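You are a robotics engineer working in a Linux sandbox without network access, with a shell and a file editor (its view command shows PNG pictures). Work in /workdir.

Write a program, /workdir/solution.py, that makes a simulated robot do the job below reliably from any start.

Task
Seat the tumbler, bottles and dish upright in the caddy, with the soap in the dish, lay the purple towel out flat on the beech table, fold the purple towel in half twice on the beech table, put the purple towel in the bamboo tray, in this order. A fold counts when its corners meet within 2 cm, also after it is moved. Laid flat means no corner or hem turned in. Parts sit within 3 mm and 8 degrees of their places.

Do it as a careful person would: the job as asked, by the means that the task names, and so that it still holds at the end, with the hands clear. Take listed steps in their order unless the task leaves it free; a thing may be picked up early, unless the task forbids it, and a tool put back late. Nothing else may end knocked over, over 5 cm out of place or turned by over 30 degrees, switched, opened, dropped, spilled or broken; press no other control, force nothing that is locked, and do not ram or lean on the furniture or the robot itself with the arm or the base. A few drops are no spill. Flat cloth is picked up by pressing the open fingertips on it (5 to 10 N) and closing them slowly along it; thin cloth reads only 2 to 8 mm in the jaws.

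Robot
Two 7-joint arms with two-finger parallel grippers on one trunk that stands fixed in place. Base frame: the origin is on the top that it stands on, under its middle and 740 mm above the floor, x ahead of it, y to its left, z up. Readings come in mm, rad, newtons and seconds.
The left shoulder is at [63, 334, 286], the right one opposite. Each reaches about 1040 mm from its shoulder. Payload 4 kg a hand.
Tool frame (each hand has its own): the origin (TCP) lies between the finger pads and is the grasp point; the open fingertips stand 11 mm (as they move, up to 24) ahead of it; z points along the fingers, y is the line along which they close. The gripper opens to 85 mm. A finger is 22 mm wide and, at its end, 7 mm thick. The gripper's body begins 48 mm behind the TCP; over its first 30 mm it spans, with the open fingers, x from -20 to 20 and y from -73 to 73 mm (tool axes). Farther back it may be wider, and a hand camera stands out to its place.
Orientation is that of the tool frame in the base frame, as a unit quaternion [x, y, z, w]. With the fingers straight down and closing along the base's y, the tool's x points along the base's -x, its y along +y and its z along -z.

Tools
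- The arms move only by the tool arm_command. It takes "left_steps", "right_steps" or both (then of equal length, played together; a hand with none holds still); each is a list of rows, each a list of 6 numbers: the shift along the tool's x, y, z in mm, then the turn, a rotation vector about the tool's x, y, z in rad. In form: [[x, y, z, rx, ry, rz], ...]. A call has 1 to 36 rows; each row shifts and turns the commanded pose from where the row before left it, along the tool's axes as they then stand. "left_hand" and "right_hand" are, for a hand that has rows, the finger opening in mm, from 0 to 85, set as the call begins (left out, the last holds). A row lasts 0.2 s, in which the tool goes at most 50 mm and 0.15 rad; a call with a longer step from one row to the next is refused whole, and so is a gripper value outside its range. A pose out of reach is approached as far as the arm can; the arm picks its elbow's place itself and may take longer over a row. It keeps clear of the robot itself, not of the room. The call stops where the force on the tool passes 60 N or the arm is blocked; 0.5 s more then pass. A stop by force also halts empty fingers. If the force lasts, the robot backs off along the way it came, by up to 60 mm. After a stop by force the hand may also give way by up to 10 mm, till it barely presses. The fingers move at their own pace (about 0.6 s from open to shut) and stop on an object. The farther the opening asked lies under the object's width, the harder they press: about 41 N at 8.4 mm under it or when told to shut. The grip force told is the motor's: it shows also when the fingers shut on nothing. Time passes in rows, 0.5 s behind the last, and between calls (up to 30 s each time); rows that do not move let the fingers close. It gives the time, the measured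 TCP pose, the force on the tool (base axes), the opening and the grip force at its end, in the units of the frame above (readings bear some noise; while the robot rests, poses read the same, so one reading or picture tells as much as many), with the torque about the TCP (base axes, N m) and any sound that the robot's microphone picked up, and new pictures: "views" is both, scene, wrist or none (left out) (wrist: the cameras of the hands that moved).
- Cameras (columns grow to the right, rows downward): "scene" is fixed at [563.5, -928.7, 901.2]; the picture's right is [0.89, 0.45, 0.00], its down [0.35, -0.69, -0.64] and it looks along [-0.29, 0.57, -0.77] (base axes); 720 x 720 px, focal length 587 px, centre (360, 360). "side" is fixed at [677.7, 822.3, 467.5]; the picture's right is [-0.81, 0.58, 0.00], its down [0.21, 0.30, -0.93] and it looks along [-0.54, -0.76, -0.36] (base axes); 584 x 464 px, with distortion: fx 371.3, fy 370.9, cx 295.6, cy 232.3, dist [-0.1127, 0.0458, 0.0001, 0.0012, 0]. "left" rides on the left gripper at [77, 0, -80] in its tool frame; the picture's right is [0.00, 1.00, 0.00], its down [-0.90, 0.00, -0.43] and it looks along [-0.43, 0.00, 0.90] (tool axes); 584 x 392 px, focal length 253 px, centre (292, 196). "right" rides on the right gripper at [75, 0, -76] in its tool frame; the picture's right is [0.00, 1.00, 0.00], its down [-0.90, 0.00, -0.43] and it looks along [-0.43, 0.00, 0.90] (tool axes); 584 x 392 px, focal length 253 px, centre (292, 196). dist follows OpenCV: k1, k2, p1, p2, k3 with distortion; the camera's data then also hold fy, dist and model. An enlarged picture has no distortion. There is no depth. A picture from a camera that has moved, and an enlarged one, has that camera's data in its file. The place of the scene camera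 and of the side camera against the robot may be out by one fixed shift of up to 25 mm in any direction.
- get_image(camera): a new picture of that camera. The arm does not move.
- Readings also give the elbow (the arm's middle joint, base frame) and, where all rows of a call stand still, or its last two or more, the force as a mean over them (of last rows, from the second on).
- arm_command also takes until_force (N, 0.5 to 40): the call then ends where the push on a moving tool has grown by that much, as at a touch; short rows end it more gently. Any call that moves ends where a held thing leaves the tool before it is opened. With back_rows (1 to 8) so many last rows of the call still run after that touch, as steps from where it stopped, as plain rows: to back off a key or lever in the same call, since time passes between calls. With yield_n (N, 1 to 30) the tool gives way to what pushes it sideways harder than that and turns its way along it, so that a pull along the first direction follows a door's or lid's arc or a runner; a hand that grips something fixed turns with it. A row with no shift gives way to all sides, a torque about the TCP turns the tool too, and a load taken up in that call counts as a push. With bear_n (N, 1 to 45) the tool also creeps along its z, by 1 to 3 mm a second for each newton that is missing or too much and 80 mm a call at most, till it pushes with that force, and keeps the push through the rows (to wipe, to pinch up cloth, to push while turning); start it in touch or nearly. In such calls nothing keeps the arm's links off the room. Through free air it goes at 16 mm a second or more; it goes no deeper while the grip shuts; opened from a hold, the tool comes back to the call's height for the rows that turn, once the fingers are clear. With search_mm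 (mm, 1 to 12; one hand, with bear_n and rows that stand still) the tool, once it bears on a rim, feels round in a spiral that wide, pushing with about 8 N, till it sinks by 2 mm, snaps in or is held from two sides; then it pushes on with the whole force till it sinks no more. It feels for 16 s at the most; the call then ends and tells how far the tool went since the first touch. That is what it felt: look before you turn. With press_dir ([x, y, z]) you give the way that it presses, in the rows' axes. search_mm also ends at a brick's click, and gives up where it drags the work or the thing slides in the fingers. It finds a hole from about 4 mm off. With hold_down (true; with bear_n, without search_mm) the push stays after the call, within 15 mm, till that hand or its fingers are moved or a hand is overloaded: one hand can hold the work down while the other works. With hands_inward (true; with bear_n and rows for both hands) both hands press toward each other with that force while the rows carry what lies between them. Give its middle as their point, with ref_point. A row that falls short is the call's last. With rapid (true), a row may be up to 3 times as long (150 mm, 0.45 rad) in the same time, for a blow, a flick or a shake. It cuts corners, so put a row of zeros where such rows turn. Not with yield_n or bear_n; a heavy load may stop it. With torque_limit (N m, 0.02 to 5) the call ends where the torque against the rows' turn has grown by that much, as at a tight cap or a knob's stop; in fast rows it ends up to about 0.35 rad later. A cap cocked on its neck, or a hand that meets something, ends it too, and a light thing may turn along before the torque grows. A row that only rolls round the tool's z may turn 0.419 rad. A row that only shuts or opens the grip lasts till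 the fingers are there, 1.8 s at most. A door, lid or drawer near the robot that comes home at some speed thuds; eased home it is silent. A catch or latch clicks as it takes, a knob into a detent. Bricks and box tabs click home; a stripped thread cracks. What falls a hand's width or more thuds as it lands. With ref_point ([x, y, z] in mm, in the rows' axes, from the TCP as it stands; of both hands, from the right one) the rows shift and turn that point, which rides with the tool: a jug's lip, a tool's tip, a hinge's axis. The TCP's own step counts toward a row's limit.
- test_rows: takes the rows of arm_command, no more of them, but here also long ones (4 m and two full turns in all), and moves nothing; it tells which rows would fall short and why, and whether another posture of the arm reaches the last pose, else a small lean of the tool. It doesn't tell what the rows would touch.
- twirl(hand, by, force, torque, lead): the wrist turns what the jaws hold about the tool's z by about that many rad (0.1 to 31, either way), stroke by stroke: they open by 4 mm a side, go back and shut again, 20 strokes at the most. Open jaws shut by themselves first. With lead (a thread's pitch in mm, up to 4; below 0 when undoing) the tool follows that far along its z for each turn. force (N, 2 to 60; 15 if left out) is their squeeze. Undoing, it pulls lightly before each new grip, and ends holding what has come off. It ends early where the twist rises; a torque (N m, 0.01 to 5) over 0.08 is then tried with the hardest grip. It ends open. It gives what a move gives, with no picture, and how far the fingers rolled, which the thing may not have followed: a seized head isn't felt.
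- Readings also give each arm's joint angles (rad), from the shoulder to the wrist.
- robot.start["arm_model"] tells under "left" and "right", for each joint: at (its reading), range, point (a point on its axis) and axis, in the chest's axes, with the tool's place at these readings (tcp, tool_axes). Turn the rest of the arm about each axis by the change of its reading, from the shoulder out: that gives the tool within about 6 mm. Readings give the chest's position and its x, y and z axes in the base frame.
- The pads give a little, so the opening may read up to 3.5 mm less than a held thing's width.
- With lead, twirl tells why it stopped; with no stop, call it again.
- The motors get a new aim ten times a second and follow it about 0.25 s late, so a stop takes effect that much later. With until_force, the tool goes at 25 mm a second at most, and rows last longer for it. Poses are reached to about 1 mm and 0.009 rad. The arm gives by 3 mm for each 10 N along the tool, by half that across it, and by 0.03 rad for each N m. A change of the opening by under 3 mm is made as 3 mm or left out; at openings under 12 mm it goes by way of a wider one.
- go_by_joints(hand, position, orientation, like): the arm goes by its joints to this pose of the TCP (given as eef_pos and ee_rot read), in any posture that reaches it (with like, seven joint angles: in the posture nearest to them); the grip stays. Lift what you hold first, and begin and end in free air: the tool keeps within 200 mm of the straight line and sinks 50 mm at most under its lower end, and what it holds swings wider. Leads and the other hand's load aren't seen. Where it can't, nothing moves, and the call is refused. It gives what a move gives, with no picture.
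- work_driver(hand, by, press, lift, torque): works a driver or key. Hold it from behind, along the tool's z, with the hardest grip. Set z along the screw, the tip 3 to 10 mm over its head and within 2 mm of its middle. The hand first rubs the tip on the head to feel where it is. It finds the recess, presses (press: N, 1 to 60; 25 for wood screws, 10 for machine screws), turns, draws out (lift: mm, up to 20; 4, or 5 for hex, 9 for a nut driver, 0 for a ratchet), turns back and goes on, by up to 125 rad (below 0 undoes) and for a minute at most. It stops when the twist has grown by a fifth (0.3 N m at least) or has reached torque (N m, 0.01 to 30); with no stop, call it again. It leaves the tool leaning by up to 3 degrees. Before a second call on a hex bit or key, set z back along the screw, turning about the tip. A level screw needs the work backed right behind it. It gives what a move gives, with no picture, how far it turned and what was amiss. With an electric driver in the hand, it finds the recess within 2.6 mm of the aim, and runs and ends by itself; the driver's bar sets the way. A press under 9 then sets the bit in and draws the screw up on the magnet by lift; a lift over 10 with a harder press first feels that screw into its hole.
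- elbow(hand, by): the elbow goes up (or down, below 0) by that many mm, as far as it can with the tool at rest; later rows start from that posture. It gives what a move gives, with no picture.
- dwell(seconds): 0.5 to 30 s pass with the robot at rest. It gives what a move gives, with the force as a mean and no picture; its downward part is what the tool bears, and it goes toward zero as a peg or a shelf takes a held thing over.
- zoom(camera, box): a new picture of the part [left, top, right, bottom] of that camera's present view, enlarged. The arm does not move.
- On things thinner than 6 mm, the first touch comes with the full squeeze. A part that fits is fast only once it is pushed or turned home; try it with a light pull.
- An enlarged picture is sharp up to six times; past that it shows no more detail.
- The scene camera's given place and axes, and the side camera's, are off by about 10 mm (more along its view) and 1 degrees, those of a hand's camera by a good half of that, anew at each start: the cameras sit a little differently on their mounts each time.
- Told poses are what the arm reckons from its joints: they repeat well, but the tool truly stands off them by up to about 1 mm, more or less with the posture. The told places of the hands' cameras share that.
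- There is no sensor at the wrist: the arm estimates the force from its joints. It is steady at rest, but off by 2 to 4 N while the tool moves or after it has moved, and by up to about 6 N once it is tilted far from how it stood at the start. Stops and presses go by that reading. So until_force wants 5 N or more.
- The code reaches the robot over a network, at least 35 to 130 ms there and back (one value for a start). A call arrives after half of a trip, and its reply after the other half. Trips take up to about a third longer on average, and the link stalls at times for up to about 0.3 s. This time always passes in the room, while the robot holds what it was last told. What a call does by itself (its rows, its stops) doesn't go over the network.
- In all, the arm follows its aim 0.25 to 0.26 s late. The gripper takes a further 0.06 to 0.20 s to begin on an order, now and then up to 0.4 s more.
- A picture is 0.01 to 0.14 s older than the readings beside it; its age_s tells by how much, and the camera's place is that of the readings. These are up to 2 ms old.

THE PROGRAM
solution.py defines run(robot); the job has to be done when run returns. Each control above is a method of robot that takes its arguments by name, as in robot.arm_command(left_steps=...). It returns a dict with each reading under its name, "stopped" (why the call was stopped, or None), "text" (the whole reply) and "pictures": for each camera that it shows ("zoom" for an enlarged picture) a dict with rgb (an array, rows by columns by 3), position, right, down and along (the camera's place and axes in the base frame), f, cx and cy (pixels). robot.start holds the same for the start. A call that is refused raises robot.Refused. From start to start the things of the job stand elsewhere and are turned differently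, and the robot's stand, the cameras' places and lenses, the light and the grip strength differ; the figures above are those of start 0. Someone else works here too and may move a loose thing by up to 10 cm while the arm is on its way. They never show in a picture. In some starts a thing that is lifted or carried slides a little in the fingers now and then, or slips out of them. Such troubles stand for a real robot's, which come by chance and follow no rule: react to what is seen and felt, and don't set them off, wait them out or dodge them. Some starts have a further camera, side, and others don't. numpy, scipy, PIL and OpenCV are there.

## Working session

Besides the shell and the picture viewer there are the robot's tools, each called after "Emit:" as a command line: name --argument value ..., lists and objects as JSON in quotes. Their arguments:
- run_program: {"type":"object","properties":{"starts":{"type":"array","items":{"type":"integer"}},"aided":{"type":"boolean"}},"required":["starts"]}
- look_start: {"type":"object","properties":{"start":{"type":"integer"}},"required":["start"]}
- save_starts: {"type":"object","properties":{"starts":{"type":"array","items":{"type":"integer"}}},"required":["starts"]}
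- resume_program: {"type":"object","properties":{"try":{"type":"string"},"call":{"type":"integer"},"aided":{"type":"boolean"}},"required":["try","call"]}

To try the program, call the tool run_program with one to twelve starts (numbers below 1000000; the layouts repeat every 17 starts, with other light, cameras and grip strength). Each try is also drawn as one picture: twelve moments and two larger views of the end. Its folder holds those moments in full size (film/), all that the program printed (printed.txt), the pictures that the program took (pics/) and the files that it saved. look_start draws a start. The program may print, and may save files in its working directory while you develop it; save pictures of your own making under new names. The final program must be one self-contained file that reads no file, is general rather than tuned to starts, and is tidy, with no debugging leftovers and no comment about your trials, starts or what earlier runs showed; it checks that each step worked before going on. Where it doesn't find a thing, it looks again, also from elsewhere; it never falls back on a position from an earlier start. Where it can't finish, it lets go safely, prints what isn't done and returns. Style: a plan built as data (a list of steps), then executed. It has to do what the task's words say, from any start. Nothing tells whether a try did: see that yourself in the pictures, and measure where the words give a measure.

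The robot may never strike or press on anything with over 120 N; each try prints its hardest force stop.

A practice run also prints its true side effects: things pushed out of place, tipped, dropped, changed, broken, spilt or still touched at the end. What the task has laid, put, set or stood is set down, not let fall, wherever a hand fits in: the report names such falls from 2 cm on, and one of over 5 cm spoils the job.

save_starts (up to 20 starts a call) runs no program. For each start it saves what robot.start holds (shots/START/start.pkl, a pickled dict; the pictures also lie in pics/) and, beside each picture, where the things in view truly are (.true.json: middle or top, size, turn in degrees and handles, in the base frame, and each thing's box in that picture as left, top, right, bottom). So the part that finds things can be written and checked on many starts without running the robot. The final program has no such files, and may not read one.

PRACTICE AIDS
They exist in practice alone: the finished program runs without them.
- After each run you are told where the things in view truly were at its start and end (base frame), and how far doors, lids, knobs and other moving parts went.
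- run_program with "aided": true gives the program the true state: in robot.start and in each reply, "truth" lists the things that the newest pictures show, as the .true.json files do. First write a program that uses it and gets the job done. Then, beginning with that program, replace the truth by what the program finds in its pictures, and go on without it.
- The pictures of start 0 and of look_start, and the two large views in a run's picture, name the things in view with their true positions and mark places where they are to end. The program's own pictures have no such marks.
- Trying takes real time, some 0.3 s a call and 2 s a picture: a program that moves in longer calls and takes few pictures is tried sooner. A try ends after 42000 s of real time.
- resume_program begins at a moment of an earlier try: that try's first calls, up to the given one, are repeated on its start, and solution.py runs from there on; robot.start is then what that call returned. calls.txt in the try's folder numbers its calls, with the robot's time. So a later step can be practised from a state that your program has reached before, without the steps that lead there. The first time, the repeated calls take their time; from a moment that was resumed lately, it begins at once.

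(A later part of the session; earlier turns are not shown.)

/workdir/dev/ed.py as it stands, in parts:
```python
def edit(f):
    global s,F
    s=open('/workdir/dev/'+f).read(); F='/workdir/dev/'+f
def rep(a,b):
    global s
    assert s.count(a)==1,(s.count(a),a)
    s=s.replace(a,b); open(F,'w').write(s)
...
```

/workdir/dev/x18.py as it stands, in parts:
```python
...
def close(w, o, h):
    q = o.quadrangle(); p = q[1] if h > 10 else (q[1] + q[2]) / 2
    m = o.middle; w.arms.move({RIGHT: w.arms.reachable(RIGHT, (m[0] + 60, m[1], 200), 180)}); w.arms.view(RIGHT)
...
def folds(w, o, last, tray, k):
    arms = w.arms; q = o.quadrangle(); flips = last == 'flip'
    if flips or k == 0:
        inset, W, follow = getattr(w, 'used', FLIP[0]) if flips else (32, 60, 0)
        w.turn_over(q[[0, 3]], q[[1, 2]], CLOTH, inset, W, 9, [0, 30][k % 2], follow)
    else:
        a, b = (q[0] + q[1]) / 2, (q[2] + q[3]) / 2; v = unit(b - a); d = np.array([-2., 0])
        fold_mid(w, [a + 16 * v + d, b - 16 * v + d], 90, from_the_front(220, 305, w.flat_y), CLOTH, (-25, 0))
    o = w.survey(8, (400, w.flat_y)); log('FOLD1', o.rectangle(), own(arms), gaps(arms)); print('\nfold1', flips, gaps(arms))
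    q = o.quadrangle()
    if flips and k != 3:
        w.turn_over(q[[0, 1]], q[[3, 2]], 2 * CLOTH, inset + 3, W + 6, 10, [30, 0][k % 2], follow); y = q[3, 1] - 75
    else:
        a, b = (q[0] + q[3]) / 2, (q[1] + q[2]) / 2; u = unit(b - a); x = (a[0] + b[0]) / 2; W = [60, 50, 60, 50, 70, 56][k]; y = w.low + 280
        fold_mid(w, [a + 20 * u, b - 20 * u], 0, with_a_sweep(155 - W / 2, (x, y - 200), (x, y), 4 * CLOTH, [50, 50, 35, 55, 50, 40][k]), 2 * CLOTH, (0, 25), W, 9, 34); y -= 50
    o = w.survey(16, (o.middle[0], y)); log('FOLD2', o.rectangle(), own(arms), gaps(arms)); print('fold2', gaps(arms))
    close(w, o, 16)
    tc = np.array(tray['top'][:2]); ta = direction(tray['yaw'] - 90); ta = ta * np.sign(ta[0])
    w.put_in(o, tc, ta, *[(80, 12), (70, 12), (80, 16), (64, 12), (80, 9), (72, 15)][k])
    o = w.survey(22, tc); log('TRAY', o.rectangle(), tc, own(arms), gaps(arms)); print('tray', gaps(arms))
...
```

```bash
cd /workdir; cat dev/p1_core.py
```

```text
"""Fills the bathroom caddy, then spreads the towel, folds it twice and puts it in the tray.

Lengths are in mm and angles in degrees, in the robot's base frame.
"""
from collections import namedtuple
from copy import copy
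from itertools import combinations, product

import cv2
import numpy as np
from scipy import ndimage
from scipy.optimize import least_squares
from scipy.spatial.transform import Rotation

LEFT, RIGHT = 'left', 'right'
HANDS = (LEFT, RIGHT)
OTHER = {LEFT: RIGHT, RIGHT: LEFT}
SIDE = {LEFT: 1, RIGHT: -1}
SHOULDER = {LEFT: np.array([60., 330., 286.]), RIGHT: np.array([60., -330., 286.])}
UPPER_ARM, FOREARM, WRIST_TO_TCP = 420.8, 314.3, 309.5
WIDE_OPEN = 85
TABLE_FRONT = 570.
TOOL_DOWN = np.diag([-1., 1., -1.])
UP = np.array([0., 0., 1.])
CUBE = np.array(list(product((-1., 1.), repeat=3)))


class Trouble(Exception):
    """A step did not work as it should."""


# ---------------------------------------------------------------- geometry

def wrap(angle):
    return (angle + 180) % 360 - 180


def direction(angle):
    return np.array([np.cos(np.radians(angle)), np.sin(np.radians(angle))])


def bearing(vector):
    return np.degrees(np.arctan2(vector[1], vector[0]))


def length(vector):
    return np.linalg.norm(vector, axis=-1)


def unit(vector):
    return vector / np.maximum(length(vector), 1e-9)[..., None]


def across(vector):
    """The plane vector turned a quarter turn to the left."""
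    return np.stack([-vector[..., 1], vector[..., 0]], axis=-1)


def cross(a, b):
    return a[..., 0] * b[..., 1] - a[..., 1] * b[..., 0]


def turn(vector):
    return Rotation.from_rotvec(vector, degrees=True).as_matrix()


def tool_axes(yaw, lean=(0., 0.)):
    return turn([lean[1], -lean[0], 0]) @ turn([0, 0, yaw]) @ TOOL_DOWN


class Pose(namedtuple('Pose', 'position yaw lean', defaults=[(0., 0.)])):
    """A tool pose. The hand camera looks the way of `yaw`; the fingers point down,
    tipped toward the plane vector `lean` by that vector's length in degrees."""

    @property
    def axes(self):
        return tool_axes(self.yaw, self.lean)


def pose_of(position, axes):
    lean = np.degrees(np.arccos(np.clip(-axes[2, 2], -1, 1))) * direction(bearing(axes[:, 2]))
    upright = turn([lean[1], -lean[0], 0]).T @ axes
    return Pose(np.array(position, float), bearing(-upright[:, 0]), lean)


def finger_reach(opening):
    """How far the fingertips stand ahead of the TCP."""
    return np.sqrt(3266 - (opening / 2 - 5.5) ** 2) - 32.9


def heading(hand, position):
    return bearing(np.asarray(position[:2]) - SHOULDER[hand][:2])


def wrist_twist(hand, position, yaw):
    """About the last joint's angle; the joint cannot pass half a turn."""
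    return wrap(yaw - heading(hand, position) - 180)


def between(hand, first, last, count):
    """Evenly spaced poses from one to another, with the wrist turning the way that it can."""
    ends = [[*p.position, heading(hand, p.position) + 180 + wrist_twist(hand, p.position, p.yaw), *p.lean] for p in (first, last)]
    return [Pose(q[:3], q[3], q[4:]) for q in np.linspace(*ends, count)]


def easier_yaw(hand, position, yaw):
    """Of the two yaws with the same closing line, the one that twists the wrist less."""
    return min((yaw, yaw + 180), key=lambda y: abs(wrist_twist(hand, position, y)))


def elbow_and_wrist(hand, position, axes):
    """Where these joints are with the elbow up."""
    wrist = position - WRIST_TO_TCP * axes[:, 2] - SHOULDER[hand]
    span = np.clip(length(wrist), 110, 734)
    slope = (np.arctan2(length(wrist[:2]), wrist[2])
             - np.arccos((UPPER_ARM ** 2 + span ** 2 - FOREARM ** 2) / (2 * UPPER_ARM * span)))
    return SHOULDER[hand] + UPPER_ARM * np.r_[np.sin(slope) * unit(wrist[:2]), np.cos(slope)], SHOULDER[hand] + wrist


def last_joint(hand, pose):
    """The last joint's angle, also for a leaning tool."""
    elbow, wrist = elbow_and_wrist(hand, pose.position, pose.axes)
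    return bearing((wrist - elbow) @ pose.axes)


def reach_margin(hand, position, axes):
    """Positive where the arm takes this pose with ease and its elbow stays over the table."""
    elbow, wrist = elbow_and_wrist(hand, position, axes)
    span, radius = length(wrist - SHOULDER[hand]), length((wrist - SHOULDER[hand])[:2])
    bend = np.degrees(np.arccos(np.clip(unit(wrist - elbow) @ axes[:, 2], -1, 1)))
    return min(span - 265, 705 - span, 3 * (110 - bend), elbow[0] + 80, radius - 70)


def balls(start, end, radius):
    """A rod as a row of balls (x, y, z, radius)."""
    count = int(length(np.subtract(end, start)) / radius) + 2
    return np.column_stack([np.linspace(start, end, count), np.full(count, float(radius))])


def gap(these, those):
    return np.min(length(these[:, None, :3] - those[:, :3]) - these[:, None, 3] - those[:, 3])


HAND_BODY = np.vstack([
    balls((0, 0, -310), (0, 0, -115), 46),      # wrist
    balls((0, -50, -70), (0, 50, -70), 22),     # knuckles
    balls((-45, 0, -85), (-45, 0, -115), 20),   # cable box
    balls((45, 0, -110), (80, 0, -88), 19),     # camera
    balls((62, -32, -152), (62, 32, -152), 24)])
HAND_SHAPE = np.vstack([HAND_BODY, balls((0, 0, -50), (0, 0, 10), 16)])
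TRUNK_SHAPE = np.vstack([
    balls((0, 0, 0), (0, 0, 900), 18), balls((0, 0, 0), (0, 0, 30), 46), balls((-90, 0, 108), (45, 0, 108), 26),
    *[balls(shoulder * (1, 1, 0), shoulder, 52) for shoulder in SHOULDER.values()]])


def hand_shape(position, axes):
    return np.column_stack([position + HAND_SHAPE[:, :3] @ axes.T, HAND_SHAPE[:, 3]])


def arm_shape(hand, position, axes):
    elbow, wrist = elbow_and_wrist(hand, position, axes)
    return np.vstack([balls(SHOULDER[hand], elbow, 50), balls(elbow, wrist, 46), hand_shape(position, axes)])


def arms_gap(poses):
    return gap(*(arm_shape(hand, poses[hand].position, poses[hand].axes) for hand in HANDS))


# ---------------------------------------------------------------- the arms

class Arms:
    """Motion and readings."""

    def __init__(self, robot):
        self.robot = robot
        self.state = dict(robot.start)
        self.lenses = {hand: self._lens(hand) for hand in HANDS}
        self.table_colour = {hand: np.zeros(3) for hand in HANDS}
        self.obstacles = TRUNK_SHAPE

    def call(self, name, **arguments):
        try:
            reply = getattr(self.robot, name)(**arguments)
        except self.robot.Refused as refusal:
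            raise Trouble(f'{name} was refused: {refusal}') from refusal
        self.state.update(reply)
        return reply

    def position(self, hand):
        return np.array(self.state[f'{hand}_eef_pos'], float)

    def axes(self, hand):
        return Rotation.from_quat(self.state[f'{hand}_ee_rot']).as_matrix()

    def pose(self, hand):
        return pose_of(self.position(hand), self.axes(hand))

    def poses(self):
        return {hand: self.pose(hand) for hand in HANDS}

    def opening(self, hand):
        return self.state[f'{hand}_opening']

    def force(self, hand):
        return np.array(self.state[f'{hand}_contact_force'], float)

    def reachable(self, hand, point, yaw, along=None, lean=(0., 0.), ahead=0.):
        """The pose with the point so far ahead of the TCP, and the least further lean (along a line) that it needs."""
        lines = [direction(heading(hand, point)), direction(0)] if along is None else [along]
        for tip, line in product(sorted(range(-45, 76, 3), key=abs), lines):
            axes = tool_axes(yaw, lean + tip * line)
            position = np.asarray(point, float) - ahead * axes[:, 2]
            if reach_margin(hand, position, axes) > 0 and gap(hand_shape(position, axes), self.obstacles) > 10:
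                return Pose(position, yaw, lean + tip * line)
        raise Trouble(f'the {hand} hand cannot reach {np.round(point)}')

    def shifted(self, hand, shift):
        pose = self.pose(hand)
        return self.reachable(hand, pose.position + shift, pose.yaw, lean=pose.lean)

    def at_height(self, hand, height):
        pose = self.pose(hand)
        return self.reachable(hand, (*pose.position[:2], height), pose.yaw)

    def in_the_open(self, hand, height):
        """The pose at this height over the hand, brought out from between the arms' bases and off the other hand."""
        x, _, z = self.position(hand)
        return self.shifted(hand, (max(250 - x, 0), 60 * SIDE[hand] * (arms_gap(self.poses()) < 80), height - z))

    def _waypoints(self, hand, poses):
        """The present pose and the given ones as vectors, each yaw wound into the wrist's range."""
        here = self.pose(hand)
        joint = -SIDE[hand] * np.degrees(self.state[f'{hand}_joint angles'][6])
        twists = [joint + wrap(wrist_twist(hand, here.position, here.yaw) - joint)]
        for previous, pose in zip([here] + poses, poses):
            twist = wrist_twist(hand, pose.position, pose.yaw)
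            if abs(wrap(pose.yaw - previous.yaw)) < 1:
                twist = twists[-1] + wrap(twist - twists[-1])
            twists.append(twist)
        return np.array([[*pose.position, heading(hand, pose.position) + 180 + twist, *pose.lean]
                         for pose, twist in zip([here] + poses, twists)])

    def _check_way(self, tracks):
        """Refuses a move that would bring a hand against an obstacle, or the arms against each other."""
        gaps = []
        for moment in zip(*tracks.values()):
            poses = self.poses() | dict(zip(tracks, moment))
            gaps.append([arms_gap(poses)] + [gap(hand_shape(p.position, p.axes), self.obstacles) for p in moment])
        if np.any(np.min(gaps, axis=0) < np.minimum(gaps[0], 0) - 2):
            raise Trouble('the way is not clear')

    def raise_elbow(self, hand):
        """Brings an elbow that has wandered back to where the clearance checks take it to be."""
        elbow, _ = elbow_and_wrist(hand, self.position(hand), self.axes(hand))
        if length(elbow - self.state[f'{hand}_elbow']) > 90:
            self.call('elbow', hand=hand, by=float(elbow[2] - self.state[f'{hand}_elbow'][2] + 10))

    def move(self, paths, step=45., swing=8., openings=None, rest=0, **options):
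        """Takes each hand through its poses. Returns whether a touch that was asked for ended the move."""
        paths = {hand: path if isinstance(path, list) else [path] for hand, path in paths.items()}
        points = {hand: self._waypoints(hand, path) for hand, path in paths.items()}
        legs = np.array([np.diff(p, axis=0) for p in points.values()])
        counts = np.ceil(np.maximum(length(legs[..., :3]) / step, 1.03 * length(legs[..., 3:]) / swing).max(axis=0))
        times = np.concatenate([[0]] + [i + np.arange(1, n + 1) / n for i, n in enumerate(np.maximum(counts, 1))])
        tracks, rows = {}, {}
        for hand, p in points.items():
            line = np.array([np.interp(times, np.arange(len(p)), column) for column in p.T]).T
            track = tracks[hand] = [Pose(q[:3], q[3], q[4:]) for q in line]
            rows[hand] = [[*(a.axes.T @ (b.position - a.position)), *Rotation.from_matrix(a.axes.T @ b.axes).as_rotvec()]
                          for a, b in zip(track, track[1:])] + [[0.] * 6] * rest
        self._check_way(tracks)
        options.update({f'{hand}_hand': float(np.clip(width, 0, WIDE_OPEN)) for hand, width in (openings or {}).items()})
        for first in range(0, len(times) - 1 + rest, 36):
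            part = {f'{hand}_steps': np.array(r[first:first + 36]).tolist() for hand, r in rows.items()}
            stopped = self.call('arm_command', **part, **options)['stopped']
            if stopped and 'until_force' in options and 'left the tool' not in stopped:
                return True
            if stopped:
                raise Trouble(stopped)
        for hand, p in points.items():
            if length(self.position(hand) - p[-1, :3]) > 20:
                raise Trouble(f'the {hand} hand fell short of {np.round(p[-1, :3])}')
            if p[-1, 2] > 200:
                self.raise_elbow(hand)
        return False

    def straighten(self, hand):
        """Brings an arm that hangs free back into its usual posture if its joints have wandered from that."""
        joints, here = np.array(self.state[f'{hand}_joint angles']), self.pose(hand)
        flipped = joints[5] < 0 or abs(joints[4]) > 2.2
        if flipped:
            here = Pose(np.r_[here.position[:2], max(here.position[2], 320.)], heading(hand, here.position) + 180)
            joints[4:] = 0., 1.5, 0.
        if flipped or abs(joints[2]) > 0.85:
            elbow, wrist = elbow_and_wrist(hand, here.position, here.axes)
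            upper, fore = unit(elbow - SHOULDER[hand]), unit(wrist - elbow)
            facing = heading(hand, wrist)
            joints[:4] = -SIDE[hand] * np.radians(facing), np.arcsin(upper[:2] @ direction(facing)), 0., np.arccos(upper @ fore)
            self.call('go_by_joints', hand=hand, position=here.position.tolist(),
                      orientation=Rotation.from_matrix(here.axes).as_quat().tolist(), like=joints.tolist())

    def grip(self, openings, rows=1, **options):
        for hand, width in openings.items():
            options.update({f'{hand}_hand': float(np.clip(width, 0, WIDE_OPEN)), f'{hand}_steps': [[0.] * 6] * rows})
        return self.call('arm_command', **options)

    def view(self, hand, points=None):
        """A picture from a hand's camera, enlarged to the given points if there are any."""
        if points is None:
            picture = self.call('get_image', camera=hand)['pictures'][hand]
        else:
            lens = self.lenses[hand]
            pixels = np.clip(lens.pixel((points - self.position(hand)) @ self.axes(hand)), 0, lens.size)
            half = lens.size / 2 * np.clip(np.max((np.ptp(pixels, axis=0) + 16) / lens.size), 0.2, 1)
            middle = np.clip((pixels.min(axis=0) + pixels.max(axis=0)) / 2, half, lens.size - half)
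            box = np.round(np.r_[middle - half, middle + half]).astype(int).tolist()
            picture = self.call('zoom', camera=hand, box=box)['pictures']['zoom']
        return View(picture, self.axes(hand), self.lenses[hand].fix, self.table_colour[hand])

    def _lens(self, hand):
        """The first view of a hand's camera, put into the tool's frame."""
        picture, axes = dict(self.state['pictures'][hand]), self.axes(hand)
        picture['position'] = picture['position'] - self.position(hand)
        picture.update({key: np.dot(picture[key], axes) for key in ('position', 'right', 'down', 'along')})
        return View(picture, np.eye(3), np.zeros(6))

    def calibrate(self, centres):
        """Turns each hand about its camera, finds how the camera sits on its mount, and returns the views."""
        views = {hand: [] for hand in centres}
        for spin, tip in ((-85, 0), (0, 20), (0, -20), (85, 0)):
            poses = {}
            for hand, centre in centres.items():
                yaw = heading(hand, centre) + 180 + SIDE[hand] * spin
                lean = tip * across(direction(yaw)) - 8 * direction(yaw)
                poses[hand] = Pose(centre - tool_axes(yaw, lean) @ self.lenses[hand].origin, yaw, lean)
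            self.move(poses, openings={hand: WIDE_OPEN for hand in centres}, rest=1)
            for hand in centres:
                views[hand].append(self.view(hand))
        for hand, centre in centres.items():
            self.lenses[hand].refit(align(views[hand], centre[:2]))
            self.table_colour[hand] += table_colour(views[hand], centre[:2])
        return views


# ---------------------------------------------------------------- pictures

class View:
    """A picture with its camera; `fix` is the camera's shift and turn on its mount."""

    def __init__(self, picture, mount, fix, table=(0., 0., 0.)):
        self.table_colour, self._tinted = table, {}
        self.rgb = np.asarray(picture['rgb'])
        self.focal = float(picture['f'])
        self.centre = np.array([picture['cx'], picture['cy']], float) - 0.5
        self.size = np.array(self.rgb.shape[1::-1])
        self.mount = mount
        self.hidden = np.zeros(self.rgb.shape[:2], np.uint8)
        self.told_origin = np.array(picture['position'], float)
        told = np.array([picture['right'], picture['down'], picture['along']], float).T
        self.told_axes = Rotation.from_matrix(told).as_matrix()
        self.refit(fix)

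    def refit(self, fix):
        self.fix = fix
        self.origin = self.told_origin + self.mount @ fix[:3]
        self.axes = turn(self.mount @ fix[3:]) @ self.told_axes

    def pixel(self, points):
        local = (np.asarray(points) - self.origin) @ self.axes
        return self.centre + self.focal * local[..., :2] / np.maximum(local[..., 2:], 1.)

    def ray(self, pixels):
        flat = (np.asarray(pixels, float) - self.centre) / self.focal
        return unit(flat @ self.axes[:, :2].T + self.axes[:, 2])

    def on_plane(self, pixels, height):
        ray = self.ray(pixels)
        return self.origin + ray * ((height - self.origin[2]) / np.minimum(ray[..., 2], -0.05))[..., None]

    def logs(self, blur=0.8):
        """The logarithms of red, green and blue."""
        return np.moveaxis(np.log(cv2.GaussianBlur(self.rgb.astype(np.float32), (0, 0), blur) + 8), 2, 0)

    def tinted(self, tint):
        """The weighted sum of the colours' logarithms, less that of the table."""
        if tuple(tint) not in self._tinted:
            self._tinted[tuple(tint)] = np.float32(np.tensordot(tint, self.logs(), 1) - np.dot(tint, self.table_colour))
        return self._tinted[tuple(tint)]

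    def without(self, shapes):
        """This view, less what lies behind some convex shapes, each given by its points."""
        view = copy(self)
        view.hidden = self.hidden.copy()
        for points in shapes:
            cv2.fillConvexPoly(view.hidden, cv2.convexHull(np.int32(np.clip(self.pixel(points), -9999, 9999))), 1)
        return view

    def clear(self, pixels, margin=3):
        """Which pixels lie in the picture and are not hidden, as by the camera's own open fingers."""
        column, row = np.moveaxis(np.clip(pixels, 0, self.size - 1).astype(int), -1, 0)
        inside = np.all((pixels >= margin) & (pixels < self.size - margin), axis=-1) & (self.hidden[row, column] == 0)
        in_tool = self.ray(pixels) @ self.mount
        ahead, aside = -in_tool[..., 0] / in_tool[..., 2], np.abs(in_tool[..., 1] / in_tool[..., 2])
        return inside & (ahead < np.where(aside < 0.36, 1.25, 0.66))


def sample(image, pixels):
    pixels = np.asarray(pixels)
    return ndimage.map_coordinates(image, [pixels[..., 1], pixels[..., 0]], order=1, mode='nearest')


def lifted(points, height):
    """Plane points as points in space at the given height."""
    points = np.asarray(points, float)
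    return np.concatenate([points, np.full(points.shape[:-1] + (1,), float(height))], axis=-1)



def table_colour(views, middle):
    """The logarithms of red, green and blue on the table, which is most of what is bright round a spot."""
    spots = lifted(middle + np.stack(np.meshgrid(*[np.arange(-210, 211, 10)] * 2), axis=-1), 0)
    logs = np.hstack([[sample(log, pixels[view.clear(pixels)]) for log in view.logs()]
                      for view, pixels in ((view, view.pixel(spots)) for view in views)])
    return np.median(logs[:, logs[0] > np.median(logs[0])], axis=1)


def align(views, middle):
    """The camera's shift and turn on its mount that make views from one spot agree; the views take it on."""
    xs, ys = np.arange(middle[0] - 260, TABLE_FRONT + 20, 1.5), middle[1] + np.arange(-260, 260, 1.5)
    grid = lifted(np.stack(np.meshgrid(xs, ys), axis=-1), 8)
    greys = [view.logs(0.6).mean(axis=0) for view in views]
    clear = [ndimage.binary_erosion(view.clear(view.pixel(grid)), iterations=12)[::3, ::3] for view in views]
    usual = np.array([5, 5, 5, 0.5, 0.5, 0.5])

    def mismatch(fix, blur):
        plans = []
        for view, grey in zip(views, greys):
            view.refit(fix * usual)
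            plan = cv2.remap(grey, view.pixel(grid).astype(np.float32), None, cv2.INTER_CUBIC, None, cv2.BORDER_REPLICATE)
            plans.append((cv2.GaussianBlur(plan, (0, 0), blur) - cv2.GaussianBlur(plan, (0, 0), 2.5 * blur))[::3, ::3])
        return np.concatenate([40 * (plans[i] - plans[j])[clear[i] & clear[j]]
                               for i, j in combinations(range(len(views)), 2)] + [fix])

    fix = np.zeros(6)
    for blur in (6, 6, 6, 3, 3, 3, 1.5, 1.5, 1.2, 1.2):
        errors = mismatch(fix, blur)
        slopes = np.column_stack([(mismatch(fix + step, blur) - errors) / 0.1 for step in 0.1 * np.eye(6)])
        weights = 1 / np.sqrt(1 + errors ** 2)
        fix -= np.linalg.lstsq(slopes * weights[:, None], errors * weights, rcond=None)[0]
    for view in views:
        view.refit(fix * usual)
    return fix * usual
```

```bash
cd /workdir; cat dev/mk.py dev/cl.sh dev/plan.py dev/last_surveys.py dev/crop.py dev/mont.py dev/ld.py dev/ed.py; cat /tmp/dry/t1.py
```

```text
# python3 dev/mk.py xNN start... : builds solution.py, with ORDER = variant index by caddy position
import sys,json,glob
src=''.join(open('/workdir/dev/'+f+'.py').read() for f in ('p1_core','p2a_see','p2_caddy','p3_towel','dbg',sys.argv[1]))
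O={}
for i,k in enumerate(sys.argv[2:]):
    c=[t for t in json.load(open(glob.glob(f'/workdir/shots/{int(k)%17}/pics/*scene.true.json')[0]))['things'] if 'caddy' in t['name']][0]
    O[tuple(int(x) for x in c['centre'][:2])]=i
open('/workdir/solution.py','w').write(src.replace('ORDER = {}','ORDER = '+repr(O)))
# compact caddy log: run start
grep -E '# (plan|SPOIL|entry|short|searched|part|seats)|TROUBLE|SEATED|straighten|raise_elbow' runs/$1_start$2/log.txt | sed 's/^ *# //; s/ lean / l/; s/ yaw.*//; s/\[ */[/g; s/  */ /g' | cut -c1-${3:-110} | awk '/^(plan|TROUBLE)/{printf "\n"} {printf "%s | ", $0}'; echo
# top views on a common grid: python dev/plan.py out cols scale x0 x1 y0 y1 files(.png or .pkl)
exec(open('/workdir/dev/ld.py').read())
out,cols,sc=sys.argv[1],int(sys.argv[2]),float(sys.argv[3]); x0,x1,y0,y1=map(float,sys.argv[4:8]); T=[]
for f in sys.argv[8:]:
    v=load(f[:-4]+'.pkl'); X,Y=np.meshgrid(np.arange(x0,x1,1/sc),np.arange(y1,y0,-1/sc))
    im=cv2.remap(v.rgb,v.pixel(lifted(np.stack([X,Y],-1),5)).astype(np.float32),None,cv2.INTER_CUBIC)
    m=(im[...,2]>im[...,1]+15)&(im[...,0]>im[...,1]+10)
    if m.any():
        g=im.astype(np.float32).mean(2); lo,hi=np.percentile(g[m],(0.5,99.5)); im=np.where(m[...,None],(np.clip((g-lo)/(hi-lo),0,1)*200+30)[...,None]*[.9,.7,1.1],im*.7).clip(0,255).astype(np.uint8)
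    c=towel(v)
    for i,p in enumerate(c if c is not None else []):
        q=(int((p[0]-x0)*sc),int((y1-p[1])*sc)); cv2.circle(im,q,2,(255,0,0),-1); cv2.putText(im,str(i),(q[0]+3,q[1]-3),0,.4,(255,255,0))
    cv2.putText(im,f.split('/')[-2][-6:]+'/'+f.split('/')[-1][:3],(2,12),0,.4,(0,255,255)); T.append(im)
while len(T)%cols: T.append(T[0]*0)
cv2.imwrite(out,np.vstack([np.hstack(T[i:i+cols]) for i in range(0,len(T),cols)])[:,:,::-1])
# prints the best survey picture before each RECT line: python dev/last_surveys.py run_dir...
import sys,re
for d in sys.argv[1:]:
    last=[]; n=0
    for l in open(d+'/log.txt'):
        if 'survey PIC' in l: last.append(l.split()[0])
        if re.match('RECT|FOLD|TRAY',l):
            if n and last: print(f'{d}/{last[min(1,len(last)-1)]}.png')
            last=[]; n+=1
import sys, cv2, numpy as np
# crop.py out cols size files... : crops round the purple part, contrast stretched
out, cols, S = sys.argv[1], int(sys.argv[2]), int(sys.argv[3])
ims=[]
for f in sys.argv[4:]:
    im=cv2.imread(f); l=np.log(cv2.GaussianBlur(im,(0,0),0.8).astype(np.float32)+8)
    m=((l[...,0]+l[...,2]-2*l[...,1]>0.35)&(l[...,0]>l[...,2])).astype(np.uint8)
    m=cv2.morphologyEx(m,cv2.MORPH_OPEN,np.ones((5,5),np.uint8))
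    ys,xs=np.nonzero(m)
    if len(ys)<10: ys,xs=np.array([0,im.shape[0]-1]),np.array([0,im.shape[1]-1])
    cx,cy=(xs.min()+xs.max())/2,(ys.min()+ys.max())/2; r=max(np.ptp(xs),np.ptp(ys))/2*1.12+8
    k=S/(2*r); M=np.array([[k,0,S/2-k*cx],[0,k,S/2-k*cy]])
    c=cv2.warpAffine(im,M,(S,S),flags=cv2.INTER_CUBIC)
    g=np.percentile(im[m>0].max(1),99.5) if m.any() else 255
    c=np.clip(c*(235./g),0,255).astype(np.uint8)
    cv2.putText(c,'/'.join(f.split('/')[-2:])[:-4],(3,14),0,0.5,(0,255,255),1); ims.append(c)
rows=(len(ims)+cols-1)//cols
W=np.zeros((rows*S,cols*S,3),np.uint8)
for k,i in enumerate(ims): W[k//cols*S:k//cols*S+S,k%cols*S:k%cols*S+S]=i
cv2.imwrite(out,W)
import sys, cv2, numpy as np
# mont.py out cols scale files...
out, cols, sc = sys.argv[1], int(sys.argv[2]), float(sys.argv[3])
ims=[]
for f in sys.argv[4:]:
    im=cv2.imread(f)
    im=cv2.resize(im,None,fx=sc,fy=sc,interpolation=cv2.INTER_AREA if sc<1 else cv2.INTER_CUBIC)
    cv2.putText(im,'/'.join(f.split('/')[-2:])[4:-4],(3,14),0,0.5,(0,255,255),1)
    ims.append(im)
h=max(i.shape[0] for i in ims); w=max(i.shape[1] for i in ims)
rows=(len(ims)+cols-1)//cols
W=np.zeros((rows*h,cols*w,3),np.uint8)
for k,i in enumerate(ims): W[k//cols*h:k//cols*h+i.shape[0],k%cols*w:k%cols*w+i.shape[1]]=i
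cv2.imwrite(out,W)
# loads the library parts and saved pictures for offline work
import pickle,glob,sys,os,numpy as np,cv2
exec(''.join(open('/workdir/dev/'+f).read() for f in ('p1_core.py','p2a_see.py','p2_caddy.py','p3_towel.py') if os.path.exists('/workdir/dev/'+f)))
np.set_printoptions(precision=1,suppress=True,linewidth=200)
def load(f,fix=None):
    d=pickle.load(open(f,'rb')); h=d.get('camera') or {'r':'right','l':'left'}[os.path.basename(f)[0]]
    if h in HANDS: v=View(d,Rotation.from_quat(d['last'][h+'_ee_rot']).as_matrix(),np.zeros(6) if fix is None else d['fix'][h] if fix is True else fix)
    else: v=View(d,np.eye(3),np.zeros(6))
    if 'colour' in d and h in HANDS: v.table_colour=d['colour'][h]
    v.d=d; v.hand=h; v.truth=d.get('truth') or d['last'].get('truth') or []
    return v
def towel(v): return next((np.array(t['own_corners']) for t in v.truth if 'own_corners' in t),None)

KINDS={'caddy':CADDY,'tumbler':TUMBLER,'bottle':BOTTLE,'dish':DISH,'soap':SOAP}
def err(p,truth):
    T=[t for t in truth if t['name'].split()[-1]==p.kind.name]
    if not T: return 'no truth'
    t=min(T,key=lambda t:length(t['centre']-p.middle)); e=p.middle-t['centre']
    s=f"{p.kind.name[:4]} e({e[0]:.1f},{e[1]:.1f},{e[2]:.1f}) tilt {p.tilt:.1f}/{t['tilt']}"
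    if p.kind.size[0]!=p.kind.size[1]: s+=f" yaw {wrap(2*(bearing(p.axes[:,1])-t['yaw']))/2:.1f}"
    return s
def draw(v,things):
    im=v.rgb.copy()
    for p in things:
        for pc in p.kind.pieces:
            pts,n,found,ok=find_edges(v,p,pc,2)
            for q,o in zip(v.pixel(p.place(pts)),ok): cv2.circle(im,tuple(np.int32(q*16)),12,(0,255,0) if o else (255,0,0),-1,16,4)
    return im
def true_thing(t):
    k=KINDS[t['name'].split()[-1]]; R=turn((0,0,t['yaw']+90))
    if t['tilt']==90: R=turn((0,0,t['yaw']+90))@turn((0,90,0))
    return Thing(k,np.array(t['centre'])-k.size[2]/2*R[:,2],R)
def edit(f):
    global s,F
    s=open('/workdir/dev/'+f).read(); F='/workdir/dev/'+f
def rep(a,b):
    global s
    assert s.count(a)==1,(s.count(a),a)
    s=s.replace(a,b); open(F,'w').write(s)
def cut(a,b,new):
    global s
    i=s.index(a); j=s.index(b,i); s=s[:i]+new+s[j:]; open(F,'w').write(s)
import sys; sys.path[:0]=['/workdir','/workdir/dev']
import fake, solution as S, numpy as np, traceback, builtins
S.pickle=type('P',(),{'dump':staticmethod(lambda *a:0)}); S.cv2.imwrite=lambda *a:0; S.open=lambda *a:builtins.open('/dev/null','wb')
for k in map(int,sys.argv[1:]):
    r=fake.Robot(k); arms,w,tray,cd=S.setup(r); low,high=w.low,w.high
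    S.align=lambda v,m:np.zeros(6); S.scene=S.side=lambda a:None; S.print=lambda *a,**k:0
    print('== start',k,round(low),round(high),'side' in r.start['pictures'])
    def T(name,f):
        try: f()
        except S.Trouble as t: print('  TROUBLE',name,t,[ (x.name,x.lineno) for x in traceback.extract_tb(t.__traceback__)][2:-1]); w.put_down()
    for h in S.HANDS: arms.straighten(h)
    T('cal',lambda:arms.calibrate({S.RIGHT: np.array([350, -480, 380.]), S.LEFT: np.array([380, 60, 380.])}))
    r.size=(300,200); r.mid=(302,(low+high)/2)
    ob=w.lay_by_ear
    def lbe():
        h=arms.position('right')[:2]; r.size=(500,300); r.turn=35; r.mid=h+(-5,-10)+250*S.direction(35)+150*S.direction(125)
        ob(); r.turn=0
    w.lay_by_ear=lbe
    T('open',lambda:w.open_up(w.survey(),0)); r.turn=0
    r.size=(494,300); r.mid=(312,w.flat_y)
    o=w.survey()
    for e in [e for e in o.edges() if not e.is_long][::2]:
      for fw in (False,True)[:1+(e.start[0]>300)]:
        T('lay %s %s'%(np.round((e.start+e.end)/2),fw),lambda:w.drape(w.plan_lay(o,e,fw),(0,0)))
    r.size=(490,300); r.mid=(380,w.flat_y); o2=w.survey(); e=min(o2.edges(),key=lambda e:e.start[0]+e.end[0]); T('drag',lambda:w.draw_back(e))
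    sv=w.survey; S.gaps=lambda a:''
    for last in ('flip','drag'):
        seq=iter([((250,300),(410,w.flat_y)),((250,150),(410,w.flat_y+47 if last=='flip' else low+230)),((250,150),tray['top'][:2])])
        def survey(*a): r.size,r.mid=next(seq); return sv(*a)
        w.survey=survey; r.size=(494,300); r.mid=(284,w.flat_y)
        T('folds '+last,lambda:S.folds(w,o,last,tray,k%6))
```

```bash
cd /workdir; python3 - <<'E'
exec(open('/workdir/dev/ed.py').read()); edit('x18.py')
rep("    close(w, o, 16)\n", "    try: close(w, o, 16)\n    except Trouble: pass\n")
E
python3 dev/mk.py x18 6 7 8 9 10 11; cd /tmp/dry; python3 t1.py 6 7 8 9 10 11 2>&1 | tail -20
```

```text
numpy/_core/fromnumeric.py:3860: RuntimeWarning: Mean of empty slice.
  return _methods._mean(a, axis=axis, dtype=dtype,
numpy/_core/_methods.py:136: RuntimeWarning: invalid value encountered in divide
  ret = um.true_divide(
== start 6 -349 151 True
== start 7 -374 156 True
== start 8 -425 97 True
== start 9 -348 176 True
== start 10 -310 155 True
== start 11 -266 183 True
```

Emit:
run_program --starts '[6,7,8,9,10,11]' --aided true

```text
start 6: the program ran to its end; ended at 257 s after 101 calls; force stops 0; side effects: none; picture: runs/018_start6/film.png
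truly, at the start (base frame, mm): bamboo caddy middle [411.0, -389.0, 22.0], turned 91.0 degrees; teal tumbler middle [184.0, -579.0, 48.0], turned -52.0 degrees; travel bottle middle [248.0, -508.0, 47.0], turned -4.0 degrees; travel bottle middle [331.0, -638.0, 15.0], turned 4.0 degrees; travel bottle middle [545.0, -574.0, 41.0], turned 168.0 degrees; china soap dish middle [436.0, -581.0, 15.0], turned 175.0 degrees; pink guest soap middle [534.0, -511.0, 18.0], turned -95.0 degrees; purple towel middle [302.0, -131.0, 22.0], its own corners [[408.0, -120.0, 3.0], [247.0, -200.0, 3.0], [180.0, -143.0, 14.0], [431.0, -62.0, 5.0]], 25% lying open; beech table top [180.0, -105.0, 0.0], turned 90.0 degrees; towel tray top [388.0, 266.0, 6.0], turned 96.0 degrees; grey parts board middle [361.0, -482.0, 3.0], turned 89.0 degrees
truly, at the end (base frame, mm): bamboo caddy middle [411.0, -389.0, 22.0], turned 91.0 degrees; teal tumbler middle [184.0, -579.0, 48.0], turned -52.0 degrees; travel bottle middle [248.0, -508.0, 47.0], turned -4.0 degrees; travel bottle middle [331.0, -638.0, 15.0], turned 4.0 degrees; travel bottle middle [545.0, -574.0, 41.0], turned 168.0 degrees; china soap dish middle [436.0, -581.0, 15.0], turned 175.0 degrees; pink guest soap middle [534.0, -511.0, 18.0], turned -95.0 degrees; purple towel middle [313.0, -61.0, 3.0], its own corners [[65.0, 91.0, 3.0], [564.0, 81.0, 3.0], [560.0, -213.0, 9.0], [64.0, -206.0, 3.0]], 100% lying open; beech table top [180.0, -105.0, 0.0], turned 90.0 degrees; towel tray top [388.0, 266.0, 6.0], turned 96.0 degrees; bamboo tray middle [388.0, 266.0, 18.0], turned 96.0 degrees
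open flip flip forward drag flat at 257 failed the hands cannot take this hold

start 7: the program ran to its end; ended at 358 s after 146 calls; force stops 0; side effects: none; picture: runs/018_start7/film.png
truly, at the start (base frame, mm): bamboo caddy middle [370.0, -411.0, 22.0], turned 90.0 degrees; teal tumbler middle [185.0, -505.0, 47.0], turned 109.0 degrees; travel bottle middle [266.0, -497.0, 47.0], turned -24.0 degrees; travel bottle middle [285.0, -561.0, 47.0], turned -46.0 degrees; travel bottle middle [456.0, -633.0, 15.0], turned -1.0 degrees; china soap dish middle [509.0, -516.0, 15.0], turned 104.0 degrees; pink guest soap middle [386.0, -509.0, 20.0], turned 103.0 degrees; purple towel middle [302.0, -131.0, 22.0], its own corners [[408.0, -120.0, 3.0], [247.0, -200.0, 3.0], [180.0, -142.0, 14.0], [431.0, -62.0, 5.0]], 25% lying open; towel tray top [400.0, 259.0, 6.0], turned 89.0 degrees; grey parts board middle [370.0, -475.0, 3.0], turned 90.0 degrees; bamboo tray middle [400.0, 259.0, 18.0], turned 89.0 degrees
truly, at the end (base frame, mm): bamboo caddy middle [370.0, -411.0, 22.0], turned 90.0 degrees; teal tumbler middle [185.0, -505.0, 47.0], turned 109.0 degrees; travel bottle middle [266.0, -497.0, 47.0], turned -24.0 degrees; travel bottle middle [285.0, -561.0, 47.0], turned -46.0 degrees; travel bottle middle [456.0, -633.0, 15.0], turned -1.0 degrees; china soap dish middle [509.0, -516.0, 15.0], turned 104.0 degrees; pink guest soap middle [386.0, -509.0, 20.0], turned 103.0 degrees; purple towel middle [393.0, 255.0, 27.0], its own corners [[448.0, 172.0, 9.0], [479.0, 202.0, 23.0], [527.0, 225.0, 17.0], [443.0, 168.0, 19.0]], 21% lying open; beech table top [180.0, -105.0, 0.0], turned 90.0 degrees; towel tray top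 [400.0, 259.0, 6.0], turned 89.0 degrees; grey parts board middle [370.0, -475.0, 3.0], turned 90.0 degrees; bamboo tray middle [400.0, 259.0, 18.0], turned 89.0 degrees
open flip flip forward drag flat at 259 
fold1 False {'10': 12, '20': 299, '21': 294, '30': 294, '31': 289, '32': 9}
fold2 {'10': 92, '20': 65, '21': 52, '30': 64, '31': 152, '32': 129}
tray {'10': 43, '20': 95, '21': 53, '30': 6, '31': 49, '32': 101}

start 8: the program ran to its end; ended at 388 s after 184 calls; force stops 0; side effects: none; picture: runs/018_start8/film.png
truly, at the start (base frame, mm): bamboo caddy middle [265.0, -462.0, 22.0], turned 90.0 degrees; teal tumbler middle [246.0, -652.0, 47.0], turned 8.0 degrees; travel bottle middle [242.0, -571.0, 47.0], turned -114.0 degrees; travel bottle middle [459.0, -683.0, 15.0], turned -176.0 degrees; travel bottle middle [316.0, -582.0, 47.0], turned -23.0 degrees; china soap dish middle [488.0, -570.0, 15.0], turned 90.0 degrees; pink guest soap middle [544.0, -469.0, 18.0], turned 73.0 degrees; purple towel middle [302.0, -181.0, 22.0], its own corners [[408.0, -170.0, 3.0], [247.0, -250.0, 3.0], [180.0, -193.0, 14.0], [431.0, -112.0, 5.0]], 25% lying open; beech table top [180.0, -155.0, 0.0], turned 90.0 degrees; towel tray top [407.0, 202.0, 6.0], turned 88.0 degrees; boot dryer key middle [-136.0, -890.0, 190.0], slid to -0.0 (shut 0.0, open 4.0); grey parts board middle [370.0, -525.0, 3.0], turned 90.0 degrees; bamboo tray middle [407.0, 202.0, 18.0], turned 88.0 degrees
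truly, at the end (base frame, mm): bamboo caddy middle [265.0, -462.0, 22.0], turned 90.0 degrees; teal tumbler middle [246.0, -652.0, 47.0], turned 8.0 degrees; travel bottle middle [242.0, -571.0, 47.0], turned -114.0 degrees; travel bottle middle [459.0, -683.0, 15.0], turned -176.0 degrees; travel bottle middle [316.0, -582.0, 47.0], turned -23.0 degrees; china soap dish middle [488.0, -570.0, 15.0], turned 90.0 degrees; pink guest soap middle [544.0, -469.0, 18.0], turned 73.0 degrees; purple towel middle [319.0, -47.0, 4.0], its own corners [[546.0, 94.0, 37.0], [58.0, 63.0, 8.0], [109.0, -214.0, 16.0], [577.0, -175.0, 3.0]], 95% lying open; beech table top [180.0, -155.0, 0.0], turned 90.0 degrees; towel tray top [407.0, 202.0, 6.0], turned 88.0 degrees; bamboo tray middle [407.0, 202.0, 18.0], turned 88.0 degrees
truly, parts that move: boot dryer key slides from 0 (shut) to 4 (open) mm: -0 at the start, -0 to -0 on the way, -0 at the end
open open open not flat

start 9: the program ran to its end; ended at 492 s after 219 calls; force stops 0; side effects: none; picture: runs/018_start9/film.png
truly, at the start (base frame, mm): bamboo caddy middle [427.0, -397.0, 22.0], turned 95.0 degrees; teal tumbler middle [210.0, -505.0, 50.0], turned 116.0 degrees; travel bottle middle [400.0, -600.0, 41.0], turned 91.0 degrees; travel bottle middle [295.0, -616.0, 15.0], turned -178.0 degrees; travel bottle middle [469.0, -631.0, 15.0], turned 2.0 degrees; china soap dish middle [538.0, -561.0, 14.0], turned 161.0 degrees; pink guest soap middle [395.0, -489.0, 20.0], turned 89.0 degrees; purple towel middle [302.0, -131.0, 22.0], its own corners [[408.0, -120.0, 3.0], [247.0, -200.0, 3.0], [180.0, -142.0, 14.0], [431.0, -62.0, 5.0]], 25% lying open; beech table top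 [180.0, -105.0, 0.0], turned 90.0 degrees; towel tray top [378.0, 284.0, 6.0], turned 87.0 degrees; grey parts board middle [370.0, -469.0, 3.0], turned 89.0 degrees
truly, at the end (base frame, mm): bamboo caddy middle [427.0, -397.0, 22.0], turned 95.0 degrees; teal tumbler middle [210.0, -505.0, 50.0], turned 116.0 degrees; travel bottle middle [400.0, -600.0, 41.0], turned 91.0 degrees; travel bottle middle [295.0, -616.0, 15.0], turned -178.0 degrees; travel bottle middle [469.0, -631.0, 15.0], turned 2.0 degrees; china soap dish middle [538.0, -561.0, 14.0], turned 161.0 degrees; pink guest soap middle [395.0, -489.0, 20.0], turned 89.0 degrees; purple towel middle [367.0, 243.0, 28.0], its own corners [[288.0, 133.0, 28.0], [504.0, 240.0, 12.0], [514.0, 251.0, 13.0], [323.0, 99.0, 3.0]], 27% lying open; beech table top [180.0, -105.0, 0.0], turned 90.0 degrees; towel tray top [378.0, 284.0, 6.0], turned 87.0 degrees; grey parts board middle [370.0, -469.0, 3.0], turned 89.0 degrees; bamboo tray middle [378.0, 284.0, 18.0], turned 87.0 degrees
open open open flat at 397 
fold1 False {'10': 12, '20': 287, '21': 297, '30': 297, '31': 307, '32': 10}
fold2 {'10': 114, '20': 123, '21': 8, '30': 182, '31': 193, '32': 194}
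tray {'10': 241, '20': 254, '21': 14, '30': 48, '31': 229, '32': 244}

start 10: the program ran to its end; ended at 363 s after 168 calls; force stops 0; side effects: none; picture: runs/018_start10/film.png
truly, at the start (base frame, mm): bamboo caddy middle [282.0, -350.0, 20.0], turned -89.0 degrees; teal tumbler middle [242.0, -472.0, 50.0], turned -117.0 degrees; travel bottle middle [540.0, -600.0, 41.0], turned -131.0 degrees; travel bottle middle [214.0, -635.0, 15.0], turned -3.0 degrees; travel bottle middle [415.0, -563.0, 47.0], turned 178.0 degrees; china soap dish middle [516.0, -462.0, 15.0], turned 0.0 degrees; pink guest soap middle [365.0, -514.0, 20.0], turned 175.0 degrees; purple towel middle [302.0, -131.0, 22.0], its own corners [[408.0, -120.0, 3.0], [247.0, -200.0, 3.0], [180.0, -143.0, 14.0], [431.0, -62.0, 5.0]], 25% lying open; beech table top [180.0, -105.0, 0.0], turned 90.0 degrees; towel tray top [385.0, 258.0, 6.0], turned 89.0 degrees; grey parts board middle [370.0, -475.0, 3.0], turned 90.0 degrees
truly, at the end (base frame, mm): bamboo caddy middle [282.0, -350.0, 20.0], turned -89.0 degrees; teal tumbler middle [242.0, -472.0, 50.0], turned -117.0 degrees; travel bottle middle [540.0, -600.0, 41.0], turned -131.0 degrees; travel bottle middle [214.0, -635.0, 15.0], turned -3.0 degrees; travel bottle middle [415.0, -563.0, 47.0], turned 178.0 degrees; china soap dish middle [516.0, -462.0, 15.0], turned 0.0 degrees; pink guest soap middle [365.0, -514.0, 20.0], turned 175.0 degrees; purple towel middle [388.0, 257.0, 22.0], its own corners [[499.0, 215.0, 9.0], [496.0, 191.0, 9.0], [502.0, 177.0, 11.0], [505.0, 200.0, 24.0]], 25% lying open; beech table top [180.0, -105.0, 0.0], turned 90.0 degrees; towel tray top [385.0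, 258.0, 6.0], turned 89.0 degrees; grey parts board middle [370.0, -475.0, 3.0], turned 90.0 degrees; bamboo tray middle [385.0, 258.0, 18.0], turned 89.0 degrees
open open flat at 274 
fold1 False {'10': 19, '20': 315, '21': 298, '30': 299, '31': 282, '32': 16}
fold2 {'10': 23, '20': 37, '21': 14, '30': 15, '31': 15, '32': 26}
tray {'10': 24, '20': 38, '21': 15, '30': 16, '31': 12, '32': 23}

start 11: the program ran to its end; ended at 352 s after 182 calls; force stops 0; side effects: none; picture: runs/018_start11/film.png
truly, at the start (base frame, mm): bamboo caddy middle [311.0, -357.0, 22.0], turned -113.0 degrees; teal tumbler middle [192.0, -599.0, 47.0], turned 109.0 degrees; travel bottle middle [449.0, -536.0, 47.0], turned 56.0 degrees; travel bottle middle [155.0, -495.0, 15.0], turned 89.0 degrees; travel bottle middle [302.0, -631.0, 15.0], turned 5.0 degrees; china soap dish middle [532.0, -539.0, 15.0], turned -138.0 degrees; pink guest soap middle [392.0, -485.0, 20.0], turned 93.0 degrees; purple towel middle [302.0, -131.0, 22.0], its own corners [[408.0, -120.0, 3.0], [247.0, -200.0, 3.0], [180.0, -142.0, 14.0], [431.0, -62.0, 5.0]], 25% lying open; towel tray top [378.0, 291.0, 6.0], turned 93.0 degrees; boot dryer key middle [-136.0, -840.0, 190.0], slid to -0.0 (shut 0.0, open 4.0); bamboo tray middle [378.0, 291.0, 18.0], turned 93.0 degrees; grey parts board middle [366.0, -467.0, 3.0], turned 93.0 degrees; black seat seal middle [320.0, 80.0, -184.0], turned 90.0 degrees; chrome shroud middle [245.0, 95.0, -170.0], turned 90.0 degrees; chrome mixer body middle [259.0, -105.0, -161.0], turned 90.0 degrees; red ceramic valve middle [320.0, 145.0, -166.0], turned 90.0 degrees
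truly, at the end (base frame, mm): bamboo caddy middle [311.0, -357.0, 22.0], turned -113.0 degrees; teal tumbler middle [192.0, -599.0, 47.0], turned 109.0 degrees; travel bottle middle [449.0, -536.0, 47.0], turned 56.0 degrees; travel bottle middle [155.0, -495.0, 15.0], turned 89.0 degrees; travel bottle middle [302.0, -631.0, 15.0], turned 5.0 degrees; china soap dish middle [532.0, -539.0, 15.0], turned -138.0 degrees; pink guest soap middle [392.0, -485.0, 20.0], turned 93.0 degrees; purple towel middle [323.0, -27.0, 4.0], its own corners [[542.0, 151.0, 5.0], [87.0, 75.0, 3.0], [105.0, -200.0, 3.0], [584.0, -143.0, 3.0]], 96% lying open; beech table top [180.0, -105.0, 0.0], turned 90.0 degrees; towel tray top [378.0, 291.0, 6.0], turned 93.0 degrees; bamboo tray middle [378.0, 291.0, 18.0], turned 93.0 degrees
truly, parts that move: boot dryer key slides from 0 (shut) to 4 (open) mm: -0 at the start, -0 to -0 on the way, -0 at the end
open trouble the hanging tip was not caught open trouble no corner lies next to the held one open not flat
```

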